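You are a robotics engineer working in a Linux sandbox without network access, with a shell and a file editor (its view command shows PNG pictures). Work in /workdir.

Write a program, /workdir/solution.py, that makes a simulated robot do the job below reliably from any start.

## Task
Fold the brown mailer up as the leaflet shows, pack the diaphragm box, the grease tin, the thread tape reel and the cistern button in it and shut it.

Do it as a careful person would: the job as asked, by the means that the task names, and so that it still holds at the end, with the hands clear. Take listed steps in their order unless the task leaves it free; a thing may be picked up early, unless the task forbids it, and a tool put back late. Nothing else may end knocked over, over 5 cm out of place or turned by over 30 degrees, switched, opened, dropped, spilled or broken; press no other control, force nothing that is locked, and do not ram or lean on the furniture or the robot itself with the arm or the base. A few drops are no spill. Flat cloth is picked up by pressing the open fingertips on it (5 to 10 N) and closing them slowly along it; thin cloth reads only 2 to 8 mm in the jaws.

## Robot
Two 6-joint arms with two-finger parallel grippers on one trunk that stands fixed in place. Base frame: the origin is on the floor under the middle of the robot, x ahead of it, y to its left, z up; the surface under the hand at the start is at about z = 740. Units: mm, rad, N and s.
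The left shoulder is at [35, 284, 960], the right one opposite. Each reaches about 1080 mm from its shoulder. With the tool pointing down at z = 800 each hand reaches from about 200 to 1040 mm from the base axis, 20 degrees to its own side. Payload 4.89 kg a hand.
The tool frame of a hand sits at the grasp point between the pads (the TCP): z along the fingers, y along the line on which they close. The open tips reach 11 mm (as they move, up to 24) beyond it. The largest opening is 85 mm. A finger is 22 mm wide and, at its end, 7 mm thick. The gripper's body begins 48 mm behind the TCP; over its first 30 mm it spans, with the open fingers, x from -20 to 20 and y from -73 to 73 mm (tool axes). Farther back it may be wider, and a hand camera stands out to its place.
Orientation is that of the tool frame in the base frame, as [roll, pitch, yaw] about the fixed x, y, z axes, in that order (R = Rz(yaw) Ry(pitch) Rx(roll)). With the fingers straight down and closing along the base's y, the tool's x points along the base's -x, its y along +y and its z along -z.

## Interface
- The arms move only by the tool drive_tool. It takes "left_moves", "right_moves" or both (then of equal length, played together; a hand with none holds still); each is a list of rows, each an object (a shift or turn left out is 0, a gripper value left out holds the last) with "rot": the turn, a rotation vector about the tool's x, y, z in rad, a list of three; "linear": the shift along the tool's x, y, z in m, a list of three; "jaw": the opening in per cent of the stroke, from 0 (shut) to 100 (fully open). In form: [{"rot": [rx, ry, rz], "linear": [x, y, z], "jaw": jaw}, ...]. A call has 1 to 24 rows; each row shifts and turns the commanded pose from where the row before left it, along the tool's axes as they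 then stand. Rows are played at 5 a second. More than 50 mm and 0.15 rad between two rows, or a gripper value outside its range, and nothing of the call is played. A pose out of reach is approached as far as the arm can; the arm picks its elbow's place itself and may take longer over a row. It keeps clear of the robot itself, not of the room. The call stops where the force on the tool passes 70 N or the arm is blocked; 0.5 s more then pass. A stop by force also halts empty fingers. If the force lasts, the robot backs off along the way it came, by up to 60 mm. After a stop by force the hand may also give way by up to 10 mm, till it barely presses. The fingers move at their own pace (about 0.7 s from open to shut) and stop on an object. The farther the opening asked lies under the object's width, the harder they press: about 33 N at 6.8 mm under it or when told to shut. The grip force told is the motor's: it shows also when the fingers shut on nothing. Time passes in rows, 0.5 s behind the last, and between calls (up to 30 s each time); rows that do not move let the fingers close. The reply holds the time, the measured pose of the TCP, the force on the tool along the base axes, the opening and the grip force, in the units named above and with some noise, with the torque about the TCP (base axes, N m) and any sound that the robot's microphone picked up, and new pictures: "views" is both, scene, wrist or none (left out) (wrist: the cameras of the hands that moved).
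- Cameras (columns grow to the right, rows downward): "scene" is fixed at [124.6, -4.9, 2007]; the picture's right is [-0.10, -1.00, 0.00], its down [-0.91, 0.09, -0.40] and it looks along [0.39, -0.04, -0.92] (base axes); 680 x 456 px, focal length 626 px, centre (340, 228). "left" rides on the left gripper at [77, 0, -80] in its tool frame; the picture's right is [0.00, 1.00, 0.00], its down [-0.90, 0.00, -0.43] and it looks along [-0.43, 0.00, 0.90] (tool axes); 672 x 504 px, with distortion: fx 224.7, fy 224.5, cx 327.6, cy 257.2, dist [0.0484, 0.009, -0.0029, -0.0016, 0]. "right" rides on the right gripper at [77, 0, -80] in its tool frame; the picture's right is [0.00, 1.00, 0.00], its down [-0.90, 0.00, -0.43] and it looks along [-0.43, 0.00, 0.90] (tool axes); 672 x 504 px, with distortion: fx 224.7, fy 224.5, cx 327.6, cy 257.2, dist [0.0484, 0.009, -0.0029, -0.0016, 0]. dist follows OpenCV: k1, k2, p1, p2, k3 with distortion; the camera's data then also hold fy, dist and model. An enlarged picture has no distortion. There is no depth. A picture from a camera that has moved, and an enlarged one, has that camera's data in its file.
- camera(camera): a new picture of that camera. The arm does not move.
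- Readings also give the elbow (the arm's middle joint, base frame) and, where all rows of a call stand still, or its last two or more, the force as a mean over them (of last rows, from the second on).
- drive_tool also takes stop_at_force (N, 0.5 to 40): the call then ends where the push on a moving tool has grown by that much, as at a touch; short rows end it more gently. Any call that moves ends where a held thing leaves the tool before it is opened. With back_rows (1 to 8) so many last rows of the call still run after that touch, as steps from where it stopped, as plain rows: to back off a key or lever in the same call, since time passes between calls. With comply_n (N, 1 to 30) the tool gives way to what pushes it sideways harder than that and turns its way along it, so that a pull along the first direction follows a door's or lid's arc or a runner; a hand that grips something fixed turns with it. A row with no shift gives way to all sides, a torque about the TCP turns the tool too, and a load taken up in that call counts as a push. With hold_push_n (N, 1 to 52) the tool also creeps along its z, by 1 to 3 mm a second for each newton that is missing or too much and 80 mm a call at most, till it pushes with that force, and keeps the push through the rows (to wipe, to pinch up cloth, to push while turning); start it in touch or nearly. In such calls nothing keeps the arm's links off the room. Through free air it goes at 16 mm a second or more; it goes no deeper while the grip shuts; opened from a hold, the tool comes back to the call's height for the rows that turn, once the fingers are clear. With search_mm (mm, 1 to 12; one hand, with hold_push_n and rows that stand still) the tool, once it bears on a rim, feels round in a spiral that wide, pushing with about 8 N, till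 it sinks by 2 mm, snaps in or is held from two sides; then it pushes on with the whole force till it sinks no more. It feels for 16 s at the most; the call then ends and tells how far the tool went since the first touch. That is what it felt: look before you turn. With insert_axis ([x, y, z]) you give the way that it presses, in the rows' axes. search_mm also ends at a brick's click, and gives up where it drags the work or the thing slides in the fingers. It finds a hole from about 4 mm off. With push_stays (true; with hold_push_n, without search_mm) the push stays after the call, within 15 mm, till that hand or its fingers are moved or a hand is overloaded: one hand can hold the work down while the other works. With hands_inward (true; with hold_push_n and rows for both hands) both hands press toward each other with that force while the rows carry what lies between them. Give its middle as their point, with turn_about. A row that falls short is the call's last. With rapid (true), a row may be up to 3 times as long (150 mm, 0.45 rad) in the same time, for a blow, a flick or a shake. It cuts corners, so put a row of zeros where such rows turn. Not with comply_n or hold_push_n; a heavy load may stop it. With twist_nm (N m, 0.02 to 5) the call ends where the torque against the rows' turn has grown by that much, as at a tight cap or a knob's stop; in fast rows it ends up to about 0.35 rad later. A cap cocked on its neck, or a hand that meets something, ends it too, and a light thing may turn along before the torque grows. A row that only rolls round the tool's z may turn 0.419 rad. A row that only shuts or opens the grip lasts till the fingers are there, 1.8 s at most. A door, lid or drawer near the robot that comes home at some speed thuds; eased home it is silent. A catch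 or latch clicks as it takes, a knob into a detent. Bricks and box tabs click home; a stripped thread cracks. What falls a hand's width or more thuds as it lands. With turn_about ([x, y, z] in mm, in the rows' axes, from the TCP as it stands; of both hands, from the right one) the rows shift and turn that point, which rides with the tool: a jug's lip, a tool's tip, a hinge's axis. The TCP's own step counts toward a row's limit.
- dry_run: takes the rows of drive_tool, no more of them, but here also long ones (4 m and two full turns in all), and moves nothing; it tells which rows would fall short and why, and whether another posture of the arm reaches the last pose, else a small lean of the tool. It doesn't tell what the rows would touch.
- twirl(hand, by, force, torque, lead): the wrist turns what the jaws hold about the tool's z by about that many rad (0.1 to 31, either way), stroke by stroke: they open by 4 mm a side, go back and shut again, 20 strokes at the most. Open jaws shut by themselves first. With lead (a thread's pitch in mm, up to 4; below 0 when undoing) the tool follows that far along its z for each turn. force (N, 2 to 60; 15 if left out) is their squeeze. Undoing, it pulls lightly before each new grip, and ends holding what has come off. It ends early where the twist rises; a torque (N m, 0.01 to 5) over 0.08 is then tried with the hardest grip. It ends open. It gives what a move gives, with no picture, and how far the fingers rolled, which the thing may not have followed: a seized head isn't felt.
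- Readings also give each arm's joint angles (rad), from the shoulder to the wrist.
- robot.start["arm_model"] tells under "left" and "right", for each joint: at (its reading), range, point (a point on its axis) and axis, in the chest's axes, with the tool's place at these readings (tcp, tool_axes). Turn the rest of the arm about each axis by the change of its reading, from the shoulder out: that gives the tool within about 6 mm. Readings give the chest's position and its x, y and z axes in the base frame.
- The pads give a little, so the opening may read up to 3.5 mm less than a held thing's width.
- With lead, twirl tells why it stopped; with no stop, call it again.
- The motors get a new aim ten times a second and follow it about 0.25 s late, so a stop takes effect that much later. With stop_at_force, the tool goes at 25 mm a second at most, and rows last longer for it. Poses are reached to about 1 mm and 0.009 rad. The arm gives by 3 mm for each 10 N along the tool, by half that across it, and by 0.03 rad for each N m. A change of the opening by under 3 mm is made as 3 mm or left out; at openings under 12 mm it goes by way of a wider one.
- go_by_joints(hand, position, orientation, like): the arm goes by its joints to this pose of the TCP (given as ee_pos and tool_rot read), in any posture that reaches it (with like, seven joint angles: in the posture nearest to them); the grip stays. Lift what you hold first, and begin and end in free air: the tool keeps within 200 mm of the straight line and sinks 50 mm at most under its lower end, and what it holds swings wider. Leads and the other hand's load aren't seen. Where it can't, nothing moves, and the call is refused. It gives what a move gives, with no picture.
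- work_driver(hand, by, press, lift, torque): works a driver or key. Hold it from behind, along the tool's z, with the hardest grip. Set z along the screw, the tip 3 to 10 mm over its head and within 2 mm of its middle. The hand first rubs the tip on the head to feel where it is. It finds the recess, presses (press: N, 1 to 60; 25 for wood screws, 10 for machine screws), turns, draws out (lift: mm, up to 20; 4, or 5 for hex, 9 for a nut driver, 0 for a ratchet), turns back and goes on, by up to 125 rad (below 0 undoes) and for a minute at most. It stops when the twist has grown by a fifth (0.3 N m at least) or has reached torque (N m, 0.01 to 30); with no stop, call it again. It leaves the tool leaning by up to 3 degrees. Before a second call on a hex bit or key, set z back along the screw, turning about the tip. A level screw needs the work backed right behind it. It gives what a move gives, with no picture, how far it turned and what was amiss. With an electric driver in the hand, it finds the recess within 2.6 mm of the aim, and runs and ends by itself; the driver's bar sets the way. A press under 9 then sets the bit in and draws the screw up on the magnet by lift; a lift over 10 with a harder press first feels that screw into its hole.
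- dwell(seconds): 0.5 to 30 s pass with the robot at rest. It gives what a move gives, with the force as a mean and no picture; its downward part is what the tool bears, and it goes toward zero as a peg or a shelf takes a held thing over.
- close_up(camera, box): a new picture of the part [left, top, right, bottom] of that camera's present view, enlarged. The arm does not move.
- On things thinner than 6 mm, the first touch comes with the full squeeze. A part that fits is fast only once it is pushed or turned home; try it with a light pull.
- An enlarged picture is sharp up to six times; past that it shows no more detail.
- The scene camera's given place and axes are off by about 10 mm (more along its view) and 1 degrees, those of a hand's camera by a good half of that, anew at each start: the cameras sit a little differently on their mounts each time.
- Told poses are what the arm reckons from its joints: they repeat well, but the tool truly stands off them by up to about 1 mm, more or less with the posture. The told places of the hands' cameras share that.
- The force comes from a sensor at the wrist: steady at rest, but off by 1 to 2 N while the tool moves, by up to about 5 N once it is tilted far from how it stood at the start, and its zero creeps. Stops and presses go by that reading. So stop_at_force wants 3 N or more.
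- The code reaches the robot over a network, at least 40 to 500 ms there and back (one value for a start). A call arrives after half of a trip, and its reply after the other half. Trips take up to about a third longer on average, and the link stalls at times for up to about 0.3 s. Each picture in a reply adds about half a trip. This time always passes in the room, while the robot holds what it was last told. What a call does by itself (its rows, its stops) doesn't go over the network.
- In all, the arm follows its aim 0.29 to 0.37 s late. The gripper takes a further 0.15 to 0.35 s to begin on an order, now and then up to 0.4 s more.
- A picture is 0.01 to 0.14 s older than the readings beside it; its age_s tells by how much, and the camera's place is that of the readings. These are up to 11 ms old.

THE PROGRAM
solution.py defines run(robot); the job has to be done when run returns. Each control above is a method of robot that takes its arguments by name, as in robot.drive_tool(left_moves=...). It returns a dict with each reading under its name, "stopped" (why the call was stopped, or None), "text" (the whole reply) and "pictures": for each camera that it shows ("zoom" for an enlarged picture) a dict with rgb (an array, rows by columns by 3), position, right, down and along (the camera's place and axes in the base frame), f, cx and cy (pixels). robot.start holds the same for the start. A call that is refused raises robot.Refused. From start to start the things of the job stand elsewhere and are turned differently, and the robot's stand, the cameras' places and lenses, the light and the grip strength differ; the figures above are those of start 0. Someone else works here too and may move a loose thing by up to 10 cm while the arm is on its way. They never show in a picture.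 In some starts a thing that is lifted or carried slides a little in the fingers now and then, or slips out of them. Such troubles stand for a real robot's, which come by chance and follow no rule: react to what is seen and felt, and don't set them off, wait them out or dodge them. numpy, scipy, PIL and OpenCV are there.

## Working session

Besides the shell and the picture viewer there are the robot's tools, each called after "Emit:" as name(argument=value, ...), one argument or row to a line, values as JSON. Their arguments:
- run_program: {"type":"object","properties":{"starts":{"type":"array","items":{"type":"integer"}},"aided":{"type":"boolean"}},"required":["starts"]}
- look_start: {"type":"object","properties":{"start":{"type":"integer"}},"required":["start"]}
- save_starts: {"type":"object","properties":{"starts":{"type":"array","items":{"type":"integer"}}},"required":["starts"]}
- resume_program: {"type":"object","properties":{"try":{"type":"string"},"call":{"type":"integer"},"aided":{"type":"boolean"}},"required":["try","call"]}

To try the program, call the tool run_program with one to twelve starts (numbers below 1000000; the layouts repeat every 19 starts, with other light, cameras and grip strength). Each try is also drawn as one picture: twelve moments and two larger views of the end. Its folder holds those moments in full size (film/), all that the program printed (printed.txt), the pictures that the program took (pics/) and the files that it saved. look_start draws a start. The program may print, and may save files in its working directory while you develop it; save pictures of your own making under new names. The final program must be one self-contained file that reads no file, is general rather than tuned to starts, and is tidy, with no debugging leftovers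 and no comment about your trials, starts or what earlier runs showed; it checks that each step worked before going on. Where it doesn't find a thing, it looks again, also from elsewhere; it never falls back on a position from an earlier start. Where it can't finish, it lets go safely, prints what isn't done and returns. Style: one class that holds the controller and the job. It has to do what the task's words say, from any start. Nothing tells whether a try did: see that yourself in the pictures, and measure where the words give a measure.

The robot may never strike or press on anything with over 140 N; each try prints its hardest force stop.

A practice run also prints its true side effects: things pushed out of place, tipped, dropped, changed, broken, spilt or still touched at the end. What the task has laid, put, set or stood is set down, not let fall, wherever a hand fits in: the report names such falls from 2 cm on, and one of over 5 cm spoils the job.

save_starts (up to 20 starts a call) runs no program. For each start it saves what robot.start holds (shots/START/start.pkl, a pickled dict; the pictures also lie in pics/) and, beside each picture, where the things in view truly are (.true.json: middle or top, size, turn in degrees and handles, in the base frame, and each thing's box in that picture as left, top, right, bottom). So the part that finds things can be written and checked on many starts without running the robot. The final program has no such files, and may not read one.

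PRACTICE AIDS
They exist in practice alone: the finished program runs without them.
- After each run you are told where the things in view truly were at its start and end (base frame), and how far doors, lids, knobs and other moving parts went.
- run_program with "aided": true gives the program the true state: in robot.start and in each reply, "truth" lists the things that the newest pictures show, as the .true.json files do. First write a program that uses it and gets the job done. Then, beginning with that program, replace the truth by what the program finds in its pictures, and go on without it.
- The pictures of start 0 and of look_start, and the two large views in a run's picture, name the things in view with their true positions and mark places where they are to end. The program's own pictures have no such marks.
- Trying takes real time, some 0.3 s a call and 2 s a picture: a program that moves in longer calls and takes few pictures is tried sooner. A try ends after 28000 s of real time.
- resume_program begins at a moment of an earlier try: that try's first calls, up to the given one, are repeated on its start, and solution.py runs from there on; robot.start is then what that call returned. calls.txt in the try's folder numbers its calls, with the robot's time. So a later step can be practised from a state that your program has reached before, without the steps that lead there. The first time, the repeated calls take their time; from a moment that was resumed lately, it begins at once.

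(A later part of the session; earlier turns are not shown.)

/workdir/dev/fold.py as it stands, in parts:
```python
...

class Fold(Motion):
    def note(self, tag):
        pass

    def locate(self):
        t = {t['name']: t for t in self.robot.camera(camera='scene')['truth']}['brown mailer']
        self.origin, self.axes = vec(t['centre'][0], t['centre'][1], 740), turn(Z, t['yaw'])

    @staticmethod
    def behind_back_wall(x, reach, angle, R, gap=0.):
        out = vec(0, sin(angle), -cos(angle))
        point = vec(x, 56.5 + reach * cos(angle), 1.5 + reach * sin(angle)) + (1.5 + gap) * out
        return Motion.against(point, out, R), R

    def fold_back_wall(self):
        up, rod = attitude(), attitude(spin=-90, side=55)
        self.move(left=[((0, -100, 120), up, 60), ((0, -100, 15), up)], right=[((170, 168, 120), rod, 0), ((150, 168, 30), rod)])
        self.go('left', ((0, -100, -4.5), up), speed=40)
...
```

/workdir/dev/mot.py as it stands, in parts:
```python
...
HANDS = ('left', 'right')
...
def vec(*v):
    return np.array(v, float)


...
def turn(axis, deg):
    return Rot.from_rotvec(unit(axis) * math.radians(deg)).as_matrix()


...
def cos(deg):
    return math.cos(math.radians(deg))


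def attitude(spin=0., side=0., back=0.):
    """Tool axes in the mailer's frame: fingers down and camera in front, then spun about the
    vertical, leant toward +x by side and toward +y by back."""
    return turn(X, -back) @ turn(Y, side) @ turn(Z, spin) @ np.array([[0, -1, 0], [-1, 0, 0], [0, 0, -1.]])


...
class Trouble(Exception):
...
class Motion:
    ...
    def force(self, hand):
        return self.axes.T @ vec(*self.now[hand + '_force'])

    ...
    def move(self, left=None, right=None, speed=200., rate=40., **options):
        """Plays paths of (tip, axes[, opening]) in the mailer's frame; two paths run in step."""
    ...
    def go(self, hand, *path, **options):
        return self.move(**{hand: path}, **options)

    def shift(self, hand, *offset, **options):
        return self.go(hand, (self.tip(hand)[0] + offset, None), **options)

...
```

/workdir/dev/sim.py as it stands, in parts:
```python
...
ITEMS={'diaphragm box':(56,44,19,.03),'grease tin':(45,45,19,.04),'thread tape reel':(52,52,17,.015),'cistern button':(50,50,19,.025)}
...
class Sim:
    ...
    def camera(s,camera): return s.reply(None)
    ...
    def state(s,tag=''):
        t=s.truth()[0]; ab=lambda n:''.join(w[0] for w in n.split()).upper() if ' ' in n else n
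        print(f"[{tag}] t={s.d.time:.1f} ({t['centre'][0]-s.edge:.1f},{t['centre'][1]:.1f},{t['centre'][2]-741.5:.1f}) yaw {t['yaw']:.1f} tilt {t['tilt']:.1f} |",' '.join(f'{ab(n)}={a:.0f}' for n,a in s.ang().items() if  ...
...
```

View /tmp/a.png

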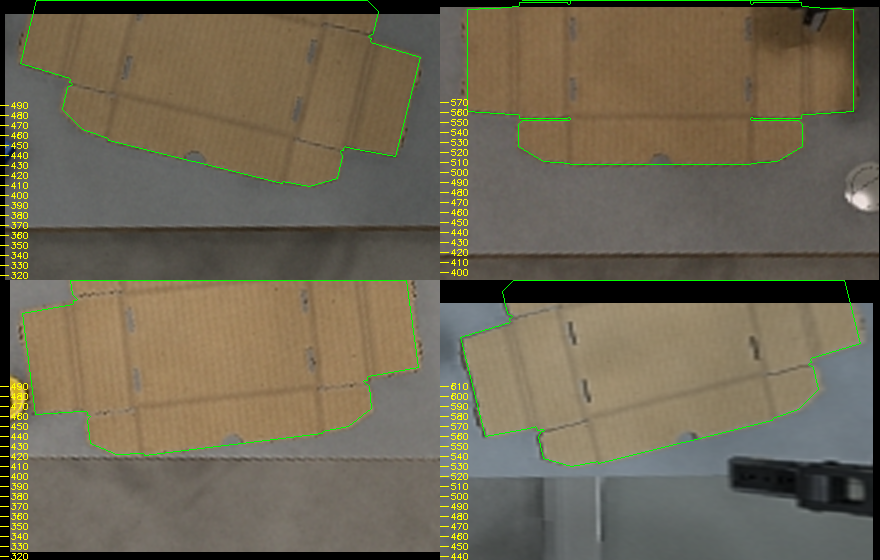

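```bash
cd /workdir
cat > dev/aid.py <<'EOF'
class Aid(Fold):
    edge = 520
    def truth(self, cam='scene'):
        r = self.robot.camera(camera=cam); tr = r['truth']; tr = tr['things'] if isinstance(tr, dict) else tr
        self.T = {t['name'].replace('brown mailer ', ''): t for t in tr}
        if 'scene' in r['pictures']: self.sc = r['pictures']['scene']
        return self.T
    def locate(self, fresh=True):
        for cam in ('scene', 'left', 'right'):
            if fresh: self.truth(cam)
            fresh = True
            if 'brown mailer' in self.T: break
        t = self.T['brown mailer']
        self.origin, self.axes = vec(t['centre'][0], t['centre'][1], 740), turn(Z, t['yaw'])
    def zoom(self, half=200, p=(0, 20, 40)):
        if not hasattr(self, 'sc'): self.truth()
        c = self.sc; d = self.origin + self.axes @ p - c['position']; z = d @ c['along']
        u = c['cx'] + c['f'] * (d @ c['right']) / z; v = c['cy'] + c['f'] * (d @ c['down']) / z; a = half * c['f'] / z
        r = self.robot.close_up(camera='scene', box=[max(0, int(u - a)), max(0, int(v - a * .67)), min(680, int(u + a)), min(456, int(v + a * .67))])
        tr = r['truth']; tr = tr['things'] if isinstance(tr, dict) else tr
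        self.T = {t['name'].replace('brown mailer ', ''): t for t in tr}
    def note(self, tag, cam=None):
        self.truth(cam) if cam else self.zoom()
        m = self.T.get('brown mailer'); ab = lambda n: ''.join(w[0] for w in n.split()).upper() if ' ' in n else n
        print(f"[{tag}] t={self.now['clock']:.0f}", f"({m['centre'][0] - self.edge:.0f},{m['centre'][1]:.0f},{m['centre'][2]:.0f}) {m['yaw']:.0f} {m['tilt']}" if m else '', '|',
              ' '.join(f"{ab(n)}={t['now']:.0f}" for n, t in sorted(self.T.items()) if abs(t.get('now', 0)) > 1.5), '|',
              *[','.join(f'{v:.0f}' for v in self.force(h)) for h in HANDS])
EOF
cat > dev/mk.sh <<'EOF'
#!/bin/bash
cd /workdir; cat dev/mot.py dev/fold.py dev/aid.py dev/$1.py | grep -v '^from mot import\|^from fold import' > solution.py; python3 -c "import solution"
EOF
chmod +x dev/mk.sh
cat > dev/e8.py <<'EOF'
def run(robot):
    j = Aid(robot); j.locate(); up = attitude()
    j.move(left=[((0, 0, 120), up, 85), ((0, 0, 8), up)], right=[((250, 0, 200), up, 0)])
    j.go('left', ((0, 0, 0.5), up), speed=20); j.note('pressed')
    j.go('left', ((0, 0, 0.5), attitude(spin=-30)), rate=20); j.note('one hand -30')
    j.go('left', ((0, 0, 0.5), attitude(spin=0)), rate=80); j.note('one hand fast back')
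    j.go('left', ((40, 0, 0.5), up), speed=30); j.note('x+40 slow')
    j.go('left', ((0, 0, 0.5), up), speed=200); j.note('x-40 fast')
    j.shift('left', 0, 0, 30); j.locate()
    a, b = attitude(side=-5), attitude(side=5)
    j.move(left=[((-120, 0, 30), a, 0), ((-120, 0, 8), a)], right=[((120, 0, 30), b, 0), ((120, 0, 8), b)])
    j.move(left=[((-120, 0, 1), a)], right=[((120, 0, 1), b)], speed=20); j.note('two pressed')
    P = lambda s, d, y=0, z=1: (turn(Z, d) @ vec(s * 120, 0, z) + vec(0, y, 0), turn(Z, d) @ (a if s < 0 else b))
    j.move(left=[P(-1, d) for d in (-10, -20, -30)], right=[P(1, d) for d in (-10, -20, -30)], speed=80); j.note('two -30')
    j.move(left=[P(-1, d) for d in (-20, -10, 0)], right=[P(1, d) for d in (-20, -10, 0)], speed=80); j.note('two back')
    j.move(left=[P(-1, 0, -40)], right=[P(1, 0, -40)], speed=80); j.note('two y-40')
    j.move(left=[P(-1, 0, -40, -2)], right=[P(1, 0, -40, -2)], speed=80)
    j.move(left=[P(-1, 0, 0, -2)], right=[P(1, 0, 0, -2)], speed=80); j.note('two y+40 hard')
    j.move(left=[P(-1, 0, 0, 40)], right=[P(1, 0, 0, 40)]); j.locate()
    # one hand on the lid, one hand on an ear
    j.move(left=[((0, 160, 40), up, 85), ((0, 160, 8), up)], right=[((250, 0, 200), up, 0)])
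    j.go('left', ((0, 160, 0.5), up), speed=20)
    j.go('left', ((0, 160, 0.5), attitude(spin=20)), rate=30); j.note('lid +20')
    j.shift('left', 0, 0, 30); j.locate()
    j.go('left', ((0, 80, 30), up), ((0, 80, 8), up)); j.go('left', ((0, 80, 0.5), up), speed=20)
    j.go('left', ((0, 80, 0.5), attitude(spin=-30)), rate=30); j.note('back wall -30')
    j.shift('left', 0, 0, 30); j.note('end')
EOF
dev/mk.sh e8
```

```text
(no output)
```

Emit:
run_program(
  starts=[18],
  aided=true,
)

```text
start 18: the program ran to its end; ended at 37 s after 40 calls; force stops 0; side effects: none; picture: runs/016_start18/film.png
truly, at the start (base frame, mm): brown mailer middle [656.0, 37.0, 741.0], turned -76.0 degrees; diaphragm box middle [865.0, 408.0, 749.0], turned -35.0 degrees; brown mailer inside top [660.0, 38.0, 743.0], turned -76.0 degrees; grease tin middle [636.0, 511.0, 749.0], turned -24.0 degrees; thread tape reel middle [636.0, -249.0, 748.0], turned 114.0 degrees; cistern button middle [795.0, -183.0, 749.0], turned -34.0 degrees; brown mailer right inner wall middle [696.0, -130.0, 741.0], turned to 0.0 degrees (shut 90.0, open 0.0); brown mailer right wall top middle [690.0, -104.0, 741.0], turned to 0.0 degrees (shut 90.0, open 0.0); brown mailer right outer wall middle [684.0, -77.0, 741.0], turned to -0.0 degrees (shut 90.0, open 0.0); brown mailer right front ear middle [606.0, -93.0, 741.0], turned to -0.0 degrees (shut 90.0, open 0.0); brown mailer right back ear middle [760.0, -56.0, 741.0], turned to 0.0 degrees (shut 90.0, open 0.0); brown mailer left inner wall middle [615.0, 204.0, 741.0], turned to 0.0 degrees (shut 90.0, open 0.0); brown mailer front wall middle [578.0, 18.0, 741.0], turned to 0.0 degrees (shut 90.0, open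 0.0); brown mailer left wall top middle [621.0, 177.0, 741.0], turned to 0.0 degrees (shut 90.0, open 0.0); brown mailer right lid wing middle [836.0, -21.0, 741.0], turned to 0.0 degrees (shut 90.0, open 0.0); brown mailer back wall middle [734.0, 56.0, 741.0], turned to -0.0 degrees (shut 90.0, open 0.0)
truly, at the end (base frame, mm): brown mailer middle [659.0, 34.0, 742.0], turned -74.0 degrees; diaphragm box middle [865.0, 408.0, 749.0], turned -35.0 degrees; brown mailer inside top [663.0, 35.0, 743.0], turned -74.0 degrees; grease tin middle [636.0, 511.0, 749.0], turned -24.0 degrees; thread tape reel middle [636.0, -249.0, 748.0], turned 114.0 degrees; cistern button middle [795.0, -183.0, 749.0], turned -34.0 degrees; brown mailer back wall middle [737.0, 56.0, 742.0], turned to 0.0 degrees (shut 90.0, open 0.0); brown mailer lid middle [812.0, 77.0, 742.0], turned to 0.0 degrees (shut 90.0, open 0.0); brown mailer left back ear middle [704.0, 165.0, 742.0], turned to 0.1 degrees (shut 90.0, open 0.0); brown mailer right back ear middle [766.0, -55.0, 742.0], turned to 0.1 degrees (shut 90.0, open 0.0); brown mailer left lid wing middle [788.0, 173.0, 742.0], turned to 0.1 degrees (shut 90.0, open 0.0); brown mailer right lid wing middle [841.0, -18.0, 742.0], turned to 0.1 degrees (shut 90.0, open 0.0); brown mailer left outer wall middle [627.0, 147.0, 742.0], turned to 0.0 degrees (shut 90.0, open 0.0); brown mailer right outer wall middle [690.0, -79.0, 742.0], turned to 0.0 degrees (shut 90.0, open 0.0); brown mailer front wall middle [582.0, 12.0, 742.0], turned to 0.2 degrees (shut 90.0, open 0.0); brown mailer tuck flap middle [885.0, 97.0, 742.0], turned to 0.0 degrees (shut 90.0, open 0.0)
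truly, parts that move: brown mailer right inner wall turns from 90 (shut) to 0 (open) degrees: 0 at the start, 0 to 0 on the way, -0 at the end; brown mailer right wall top turns from 90 (shut) to 0 (open) degrees: 0 at the start, 0 to 0.9 on the way, 0.9 at the end; brown mailer right outer wall turns from 90 (shut) to 0 (open) degrees: -0 at the start, -0.1 to 0.2 on the way, 0 at the end; brown mailer right front ear turns from 90 (shut) to 0 (open) degrees: -0 at the start, -0 to 0.1 on the way, 0.1 at the end; brown mailer right back ear turns from 90 (shut) to 0 (open) degrees: 0 at the start, 0 to 0.1 on the way, 0.1 at the end; brown mailer left inner wall turns from 90 (shut) to 0 (open) degrees: 0 at the start, 0 to 0 on the way, -0 at the end; brown mailer front wall turns from 90 (shut) to 0 (open) degrees: 0 at the start, 0 to 0.2 on the way, 0.2 at the end; brown mailer left wall top turns from 90 (shut) to 0 (open) degrees: 0 at the start, 0 to 0.9 on the way, 0.9 at the end
[pressed] t=4 (136,37,741) -76 0 |  | -1,-1,5 0,-0,-0
[one hand -30] t=7 (136,37,741) -76 0 |  | -0,-0,5 0,-0,0
[one hand fast back] t=8 (136,37,741) -76 0 |  | -1,0,5 0,-0,-0
[x+40 slow] t=10 (142,14,741) -75 0 |  | -2,0,7 -0,-0,-0
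[x-40 fast] t=12 (138,32,741) -76 0 |  | 2,-0,5 0,-0,-0
[two pressed] t=16 (138,32,741) -76 0 |  | -0,-1,4 0,-1,4
[two -30] t=18 (135,33,741) -93 0 |  | -1,-2,5 1,2,4
[two back] t=20 (136,33,741) -73 0 |  | 0,3,6 -0,-3,5
[two y-40] t=22 (106,25,741) -73 0 |  | -1,2,6 -0,2,5
[two y+40 hard] t=24 (138,33,741) -73 0 |  | -0,-5,13 1,-5,12
[lid +20] t=30 (138,32,741) -73 0 |  | -0,1,4 -0,0,-0
[back wall -30] t=36 (139,34,741) -74 0 |  | -0,0,5 -0,0,-0
[end] t=37 (139,34,742) -74 0 |  | -0,-0,-0 -0,0,-0
```

```bash
cd /workdir
python3 - <<'EOF'
s=open('dev/fold.py').read()
i=s.index('    @staticmethod\n    def behind')
s=s[:i]+'''    def cages(self):
        """Pairs of (fingertip place, way out) in notches of the outline that hold the blank between them."""
        neck, corner, tuck = (vec(115, 113.8, 0), vec(24, 6, 0)), (vec(150.3, -65.7, 0), vec(11, -11, 0)), (vec(90.5, 218.6, 0), vec(11, 8, 0))
        flip = lambda notch: tuple(v * (-1, 1, 1) for v in notch)
        pairs = [(flip(neck), neck), (flip(corner), tuck), (flip(tuck), corner)]
        return pairs + [pair[::-1] for pair in pairs]

    def plan_stroke(self, middle, yaw, goal):
        """The cage and the turn that bring the blank furthest toward its goal."""
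        wanted = (-90 - yaw + 180) % 360 - 180
        best = None
        for rank, pair in enumerate(self.cages()):
            places = [middle + turn(Z, yaw) @ (notch[0] + notch[1] - MIDDLE) for notch in pair]
            line = places[0] - places[1]
            slant = math.degrees(math.atan2(-line[0], line[1]))
            far = max(np.linalg.norm((p - (60, y, 0))[:2]) for p, y in zip(places, (420, -420)))
            swing = np.clip(slant + wanted, -52, 52) - slant
            cost = abs(wanted - swing) + 10 * max(0, abs(slant) - 54) + 10 * max(0, far - 905) + 2 * (rank % 3 > 0)
            if best is None or cost < best[0]:
                best = cost, pair, swing
        return best[1], best[2], abs(wanted - best[2]) < .5

    def carry_blank(self, goal):
        for _ in range(6):
            self.locate()
            yaw = math.degrees(math.atan2(self.axes[1, 0], self.axes[0, 0]))
            middle = self.origin + self.axes @ MIDDLE
            print('blank', np.round(middle - goal, 1), round(yaw, 1))
            if abs(yaw + 90) < 1.3 and abs(middle[0] - goal[0]) < 2.1 and abs(middle[1] - goal[1]) < 15:
                return
            pair, swing, last = self.plan_stroke(middle, yaw, goal)
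            R = attitude(spin=0 if cos(yaw + swing / 2 + 90) > 0 else 180)
            self.move(*[[(p + out + 90 * Z, R, 0), (p + out + 8 * Z, R)] for p, out in pair], rate=42)
            self.move(*[[(p + out + .7 * Z, R), (p + .7 * Z, R)] for p, out in pair], speed=40)
            way = self.axes.T @ (goal + (0 if last else 25) * X - middle)
            count = max(2, math.ceil(abs(swing) / 5))
            paths = [[(MIDDLE + way * k + turn(Z, swing * k) @ (p - MIDDLE) + .7 * Z, turn(Z, swing * k) @ R)
                      for k in np.arange(1, count + 1) / count] for p, _ in pair]
            self.move(*paths, speed=110)
            self.move(*[[(path[-1][0] + turn(Z, swing) @ out / 3, None), (path[-1][0] + turn(Z, swing) @ out / 3 + 90 * Z, None)]
                        for path, (_, out) in zip(paths, pair)])
        raise Trouble('the blank could not be brought to the table edge')

'''+s[i:]
s=s.replace("class Fold(Motion):","MIDDLE = vec(0, 75, 0)\n\n\nclass Fold(Motion):")
open('dev/fold.py','w').write(s)
EOF
cat > dev/t0.py <<'EOF'
import sys; sys.path.insert(0,'/workdir/dev')
from sim import *; from fold import *
for e,p in((520,(656,37,-76)),(400,(736,55,65)),(560,(778,-122,77)),(500,(759,26,-12)),(440,(668,69,153)),(560,(685,-229,-106))):
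    s=Sim(edge=e,pose=p,items={n:(e+600,700-100*i,0) for i,n in enumerate(ITEMS)})
    j=Fold(s); j.note=s.state
    try: j.carry_blank(vec(e+56.5+75,0,740))
    except Trouble as x: print('TROUBLE',x)
    s.state()
EOF
python3 dev/t0.py
```

```text
blank [77.3 55.1  0. ] -76.0
blank [1.8 4.5 0. ] -89.8
[] t=8.1 (58.3,4.2,-0.0) yaw -89.8 tilt 0.0 |  | F [ 0.  0. -0.] [0. 0. 0.] | R.pad>right_back_ear:0 L.pad>left_back_ear:0 L.pad>left_lid_wing:0
blank [136.5  86.7   0. ] 65.0
blank [29.1 -0.9  0. ] -10.6
blank [1.7 0.2 0. ] -88.8
[] t=24.7 (58.2,-1.3,-0.0) yaw -88.8 tilt 0.0 |  | F [-0.  0. -0.] [ 0. -0.  0.] | R.pad>left_wall_top:0 L.pad>right_lid_wing:1 R.pad>left_inner_wall:1 L.pad>lid:0 R.pad>right_front_ear:0
blank [  13.4 -105.1    0. ] 77.0
blank [19.2  4.1  0. ] -9.6
blank [0.9 0.2 0. ] -88.8
[] t=23.3 (57.4,-1.3,-0.0) yaw -88.8 tilt 0.0 |  | F [-0.  0. -0.] [ 0. -0. -0.] | R.pad>left_wall_top:0 L.pad>right_lid_wing:1 R.pad>left_front_ear:1 R.pad>right_front_ear:0 L.pad>lid:0
blank [143.1  99.4   0. ] -12.0
blank [2.4 0.2 0. ] -88.8
blank [0.8 0.1 0. ] -89.5
[] t=20.1 (57.3,-0.6,-0.0) yaw -89.5 tilt 0.0 |  | F [0. 0. 0.] [ 0. -0.  0.] | R.pad>right_front_ear:0 L.pad>left_lid_wing:0 L.pad>lid:0 R.pad>right_back_ear:0
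blank [62.5  2.2  0. ] 153.0
blank [24.6 -1.4  0. ] -169.8
blank [ 2.1 -0.2  0. ] -91.2
[] t=20.5 (58.6,1.3,-0.0) yaw -91.2 tilt 0.0 |  | F [0. 0. 0.] [-0. -0. -0.] | R.pad>left_lid_wing:1 L.pad>right_wall_top:0 L.pad>left_front_ear:0 R.pad>lid:0
blank [  65.6 -249.7    0. ] -106.0
blank [-0.1 -4.2  0. ] -89.5
[] t=10.1 (56.4,-4.9,-0.0) yaw -89.5 tilt 0.0 |  | F [-0.  0. -0.] [ 0. -0. -0.] | R.pad>lid:1 R.pad>right_lid_wing:1 L.pad>left_inner_wall:1
```

```bash
cd /workdir; cat > dev/e9.py <<'EOF'
def run(robot):
    j = Aid(robot)
    try:
        j.carry_blank(vec(520 + 56.5 + 75 - 1, 40, 740))
        j.fold_back_wall()
        j.shift('right', 0, 60, 40); j.note('free')
    except Trouble as e:
        print('TROUBLE', e); j.note('x')
EOF
dev/mk.sh e9
```

```text
(no output)
```

Emit:
run_program(
  starts=[18],
  aided=true,
)

```text
start 18: the program ran to its end; ended at 28 s after 21 calls; force stops 0; side effects: none; picture: runs/017_start18/film.png
truly, at the start (base frame, mm): brown mailer middle [656.0, 37.0, 741.0], turned -76.0 degrees; diaphragm box middle [865.0, 408.0, 749.0], turned -35.0 degrees; brown mailer inside top [660.0, 38.0, 743.0], turned -76.0 degrees; grease tin middle [636.0, 511.0, 749.0], turned -24.0 degrees; thread tape reel middle [636.0, -249.0, 748.0], turned 114.0 degrees; cistern button middle [795.0, -183.0, 749.0], turned -34.0 degrees; brown mailer right inner wall middle [696.0, -130.0, 741.0], turned to 0.0 degrees (shut 90.0, open 0.0); brown mailer right wall top middle [690.0, -104.0, 741.0], turned to 0.0 degrees (shut 90.0, open 0.0); brown mailer right outer wall middle [684.0, -77.0, 741.0], turned to -0.0 degrees (shut 90.0, open 0.0); brown mailer right front ear middle [606.0, -93.0, 741.0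], turned to -0.0 degrees (shut 90.0, open 0.0); brown mailer right back ear middle [760.0, -56.0, 741.0], turned to 0.0 degrees (shut 90.0, open 0.0); brown mailer left inner wall middle [615.0, 204.0, 741.0], turned to 0.0 degrees (shut 90.0, open 0.0); brown mailer front wall middle [578.0, 18.0, 741.0], turned to 0.0 degrees (shut 90.0, open 0.0); brown mailer left wall top middle [621.0, 177.0, 741.0], turned to 0.0 degrees (shut 90.0, open 0.0); brown mailer right lid wing middle [836.0, -21.0, 741.0], turned to 0.0 degrees (shut 90.0, open 0.0); brown mailer back wall middle [734.0, 56.0, 741.0], turned to -0.0 degrees (shut 90.0, open 0.0)
truly, at the end (base frame, mm): brown mailer middle [575.0, 46.0, 741.0], turned -88.0 degrees; diaphragm box middle [865.0, 408.0, 749.0], turned -35.0 degrees; brown mailer inside top [579.0, 46.0, 743.0], turned -88.0 degrees; grease tin middle [636.0, 511.0, 749.0], turned -24.0 degrees; thread tape reel middle [636.0, -249.0, 748.0], turned 114.0 degrees; cistern button middle [795.0, -183.0, 749.0], turned -34.0 degrees; brown mailer right lid wing middle [709.0, -48.0, 815.0], turned to 18.4 degrees (shut 90.0, open 0.0); brown mailer front wall middle [495.0, 44.0, 741.0], turned to -0.9 degrees (shut 90.0, open 0.0); brown mailer right back ear middle [652.0, -66.0, 756.0], turned to -0.0 degrees (shut 90.0, open 0.0); brown mailer back wall middle [649.0, 49.0, 757.0], turned to 41.2 degrees (shut 90.0, open 0.0); brown mailer right outer wall middle [579.0, -71.0, 742.0], turned to 0.0 degrees (shut 90.0, open 0.0); brown mailer lid middle [708.0, 51.0, 810.0], turned to 0.8 degrees (shut 90.0, open 0.0); brown mailer right front ear middle [499.0, -71.0, 741.0], turned to 0.1 degrees (shut 90.0, open 0.0); brown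 mailer left outer wall middle [571.0, 164.0, 742.0], turned to 0.1 degrees (shut 90.0, open 0.0); brown mailer left front ear middle [492.0, 158.0, 741.0], turned to 0.0 degrees (shut 90.0, open 0.0); brown mailer tuck flap middle [764.0, 52.0, 860.0], turned to -0.0 degrees (shut 90.0, open 0.0)
truly, parts that move: brown mailer right inner wall turns from 90 (shut) to 0 (open) degrees: 0 at the start, 0 to 0 on the way, 0 at the end; brown mailer right wall top turns from 90 (shut) to 0 (open) degrees: 0 at the start, 0 to 0 on the way, 0 at the end; brown mailer right outer wall turns from 90 (shut) to 0 (open) degrees: -0 at the start, -0 to -0 on the way, 0 at the end; brown mailer right front ear turns from 90 (shut) to 0 (open) degrees: -0 at the start, -0 to 0.1 on the way, 0.1 at the end; brown mailer right back ear turns from 90 (shut) to 0 (open) degrees: 0 at the start, 0 to 0 on the way, -0 at the end; brown mailer left inner wall turns from 90 (shut) to 0 (open) degrees: 0 at the start, 0 to 0 on the way, -0 at the end; brown mailer front wall turns from 90 (shut) to 0 (open) degrees: 0 at the start, -2.9 to 0 on the way, -0.9 at the end; brown mailer left wall top turns from 90 (shut) to 0 (open) degrees: 0 at the start, 0 to 0 on the way, 0 at the end
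blank [78.3 15.1  0. ] -76.0
blank [0.5 2.  0. ] -90.0
[seesaw] t=14 (56,42,747) -90 6 | FW=-3 | 0,0,2 1,-2,2
[on finger] t=16 (55,45,749) -88 8 | FW=-2 | -0,-0,-0 1,-2,1
[pinned] t=20 (55,46,741) -88 0 | BW=9 lid=5 RLW=10 | -2,-0,13 1,-2,-0
[110] t=24 (55,46,741) -88 0 | BW=94 lid=8 RLW=41 | -2,0,13 3,0,0
[back] t=27 (55,46,741) -88 0 | BW=41 RLW=18 | -2,-0,13 0,-2,1
   TEXT stopped in row 3 (left hand): the held thing left the tool; the commanded pose is now the measured one
TROUBLE stopped in row 3 (left hand): the held thing left the tool; the commanded pose is now the measured one
[x] t=28 (55,46,741) -88 0 | BW=41 RLW=18 | -0,-0,-0 0,-2,1
```

```bash
cd /workdir
cat > dev/e10.py <<'EOF'
def run(robot):
    j = Aid(robot); j.origin = vec(369 + 56.5, 0, 740)
    j.move(left=[((-350, 100, 250), attitude(), 0)], right=[((150, 60, 200), attitude(), 0)])
    def dry(p, R):
        p0, R0 = j.aim['right']; R = j.axes @ R; p = j.origin + j.axes @ p - R[:, 2] * 24.2
        t = robot.dry_run(right_moves=[{'linear': (R0.T @ (p - p0) / 1000).tolist(), 'rot': Rot.from_matrix(R0.T @ R).as_rotvec().tolist()}])['text']
        if 'every row' in t: return '.'
        seen.add(t[:150]); return 'B' if 'body' in t else 'J' if 'joint' in t else 'X'
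    seen = set()
    for y in (0, 100):
        j.origin = vec(369 + 56.5, y, 740); print('y', y)
        for spin in (0,):
            print('front', [''.join(dry(vec(45, -104, -15), attitude(spin, s, -b)) for b in (15, 25, 35, 45)) for s in (-15, 0, 20, 35, 50)])
        print('flap', [''.join(dry(vec(180, -80, -15), attitude(sp, s, b)) for s in (35, 45, 55, 65)) for sp in (0, -90) for b in (0, 15)])
        print('fork', ''.join(dry(vec(85, -40, 50), attitude(0, s, 0)) for s in (40, 50, 60, 70)), 'ear', ''.join(dry(vec(125, -68, 12), attitude(0, s, 0)) for s in (20, 40)),
              ''.join(dry(vec(68, 30, 12), attitude(0, 40, -b)) for b in (15, 25, 35)))
    print(list(seen)[:4])
EOF
dev/mk.sh e10
```

```text
(no output)
```

Emit:
run_program(
  starts=[0],
  aided=true,
)

```text
start 0: the program ran to its end; ended at 10 s after 91 calls; force stops 0; side effects: none; picture: runs/018_start0/film.png
truly, at the start (base frame, mm): brown mailer middle [535.0, 37.0, 741.0], turned -104.0 degrees; diaphragm box middle [437.0, 273.0, 749.0], turned 145.0 degrees; brown mailer inside top [539.0, 36.0, 743.0], turned -104.0 degrees; grease tin middle [745.0, 180.0, 749.0], turned -62.0 degrees; thread tape reel middle [576.0, -262.0, 748.0], turned -103.0 degrees; cistern button middle [686.0, -256.0, 749.0], turned -88.0 degrees; brown mailer right back ear middle [584.0, -93.0, 741.0], turned to 0.0 degrees (shut 90.0, open 0.0); brown mailer right inner wall middle [493.0, -130.0, 741.0], turned to 0.0 degrees (shut 90.0, open 0.0); brown mailer right lid wing middle [667.0, -99.0, 741.0], turned to 0.0 degrees (shut 90.0, open 0.0); brown mailer right wall top middle [500.0, -104.0, 741.0], turned to 0.0 degrees (shut 90.0, open 0.0); brown mailer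 left wall top middle [570.0, 177.0, 741.0], turned to 0.0 degrees (shut 90.0, open 0.0); brown mailer left front ear middle [485.0, 167.0, 741.0], turned to -0.0 degrees (shut 90.0, open 0.0); brown mailer left inner wall middle [576.0, 203.0, 741.0], turned to 0.0 degrees (shut 90.0, open 0.0); brown mailer left outer wall middle [563.0, 151.0, 741.0], turned to 0.0 degrees (shut 90.0, open 0.0); brown mailer right outer wall middle [506.0, -77.0, 741.0], turned to 0.0 degrees (shut 90.0, open 0.0); brown mailer left back ear middle [639.0, 129.0, 741.0], turned to 0.0 degrees (shut 90.0, open 0.0)
truly, at the end (base frame, mm): brown mailer middle [535.0, 37.0, 741.0], turned -104.0 degrees; diaphragm box middle [437.0, 273.0, 749.0], turned 145.0 degrees; brown mailer inside top [539.0, 36.0, 743.0], turned -104.0 degrees; grease tin middle [745.0, 180.0, 749.0], turned -62.0 degrees; thread tape reel middle [576.0, -262.0, 748.0], turned -103.0 degrees; cistern button middle [686.0, -256.0, 749.0], turned -88.0 degrees; brown mailer right inner wall middle [493.0, -130.0, 741.0], turned to 0.0 degrees (shut 90.0, open 0.0); brown mailer right wall top middle [500.0, -104.0, 741.0], turned to 0.0 degrees (shut 90.0, open 0.0); brown mailer right outer wall middle [506.0, -77.0, 741.0], turned to 0.0 degrees (shut 90.0, open 0.0); brown mailer right front ear middle [430.0, -55.0, 741.0], turned to -0.0 degrees (shut 90.0, open 0.0); brown mailer right back ear middle [584.0, -93.0, 741.0], turned to 0.0 degrees (shut 90.0, open 0.0); brown mailer right lid wing middle [667.0, -99.0, 741.0], turned to 0.0 degrees (shut 90.0, open 0.0); brown mailer front wall middle [457.0, 56.0, 741.0], turned to 0.0 degrees (shut 90.0, open 0.0); brown mailer back wall middle [613.0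, 17.0, 741.0], turned to -0.0 degrees (shut 90.0, open 0.0); brown mailer left inner wall middle [576.0, 203.0, 741.0], turned to 0.0 degrees (shut 90.0, open 0.0); brown mailer left wall top middle [570.0, 177.0, 741.0], turned to 0.0 degrees (shut 90.0, open 0.0)
truly, parts that move: brown mailer right back ear turns from 90 (shut) to 0 (open) degrees: 0 at the start, 0 to 0 on the way, 0 at the end; brown mailer right inner wall turns from 90 (shut) to 0 (open) degrees: 0 at the start, 0 to 0 on the way, 0 at the end; brown mailer right lid wing turns from 90 (shut) to 0 (open) degrees: 0 at the start, 0 to 0 on the way, 0 at the end; brown mailer right wall top turns from 90 (shut) to 0 (open) degrees: 0 at the start, 0 to 0 on the way, 0 at the end; brown mailer left wall top turns from 90 (shut) to 0 (open) degrees: 0 at the start, 0 to 0 on the way, 0 at the end; brown mailer left front ear turns from 90 (shut) to 0 (open) degrees: -0 at the start, -0 to -0 on the way, -0 at the end; brown mailer left inner wall turns from 90 (shut) to 0 (open) degrees: 0 at the start, 0 to 0 on the way, 0 at the end; brown mailer left outer wall turns from 90 (shut) to 0 (open) degrees: 0 at the start, 0 to 0 on the way, 0 at the end
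y 0
front ['....', '...B', '...B', '..BB', 'BBBB']
flap ['....', '....', '....', '....']
fork .... ear .. ...
y 100
front ['....', '...B', '...B', '.BBB', 'BBBB']
flap ['....', '....', '....', '....']
fork .... ear .. ...
["right hand would fall short: row 1 (row 1: the arm would meet the robot's body; short by 26.0 mm and 0.07 rad; no clear posture reaches the last pose ", "right hand would fall short: row 1 (row 1: the arm would meet the robot's body; short by 4.0 mm and 0.017 rad; no clear posture reaches the last pose ", "right hand would fall short: row 1 (row 1: the arm would meet the robot's body; short by 3.0 mm and 0.0 rad; no clear posture reaches the last pose fr", "right hand would fall short: row 1 (row 1: the arm would meet the robot's body; short by 42.0 mm and 0.14 rad; another posture of the arm reaches the "]
```

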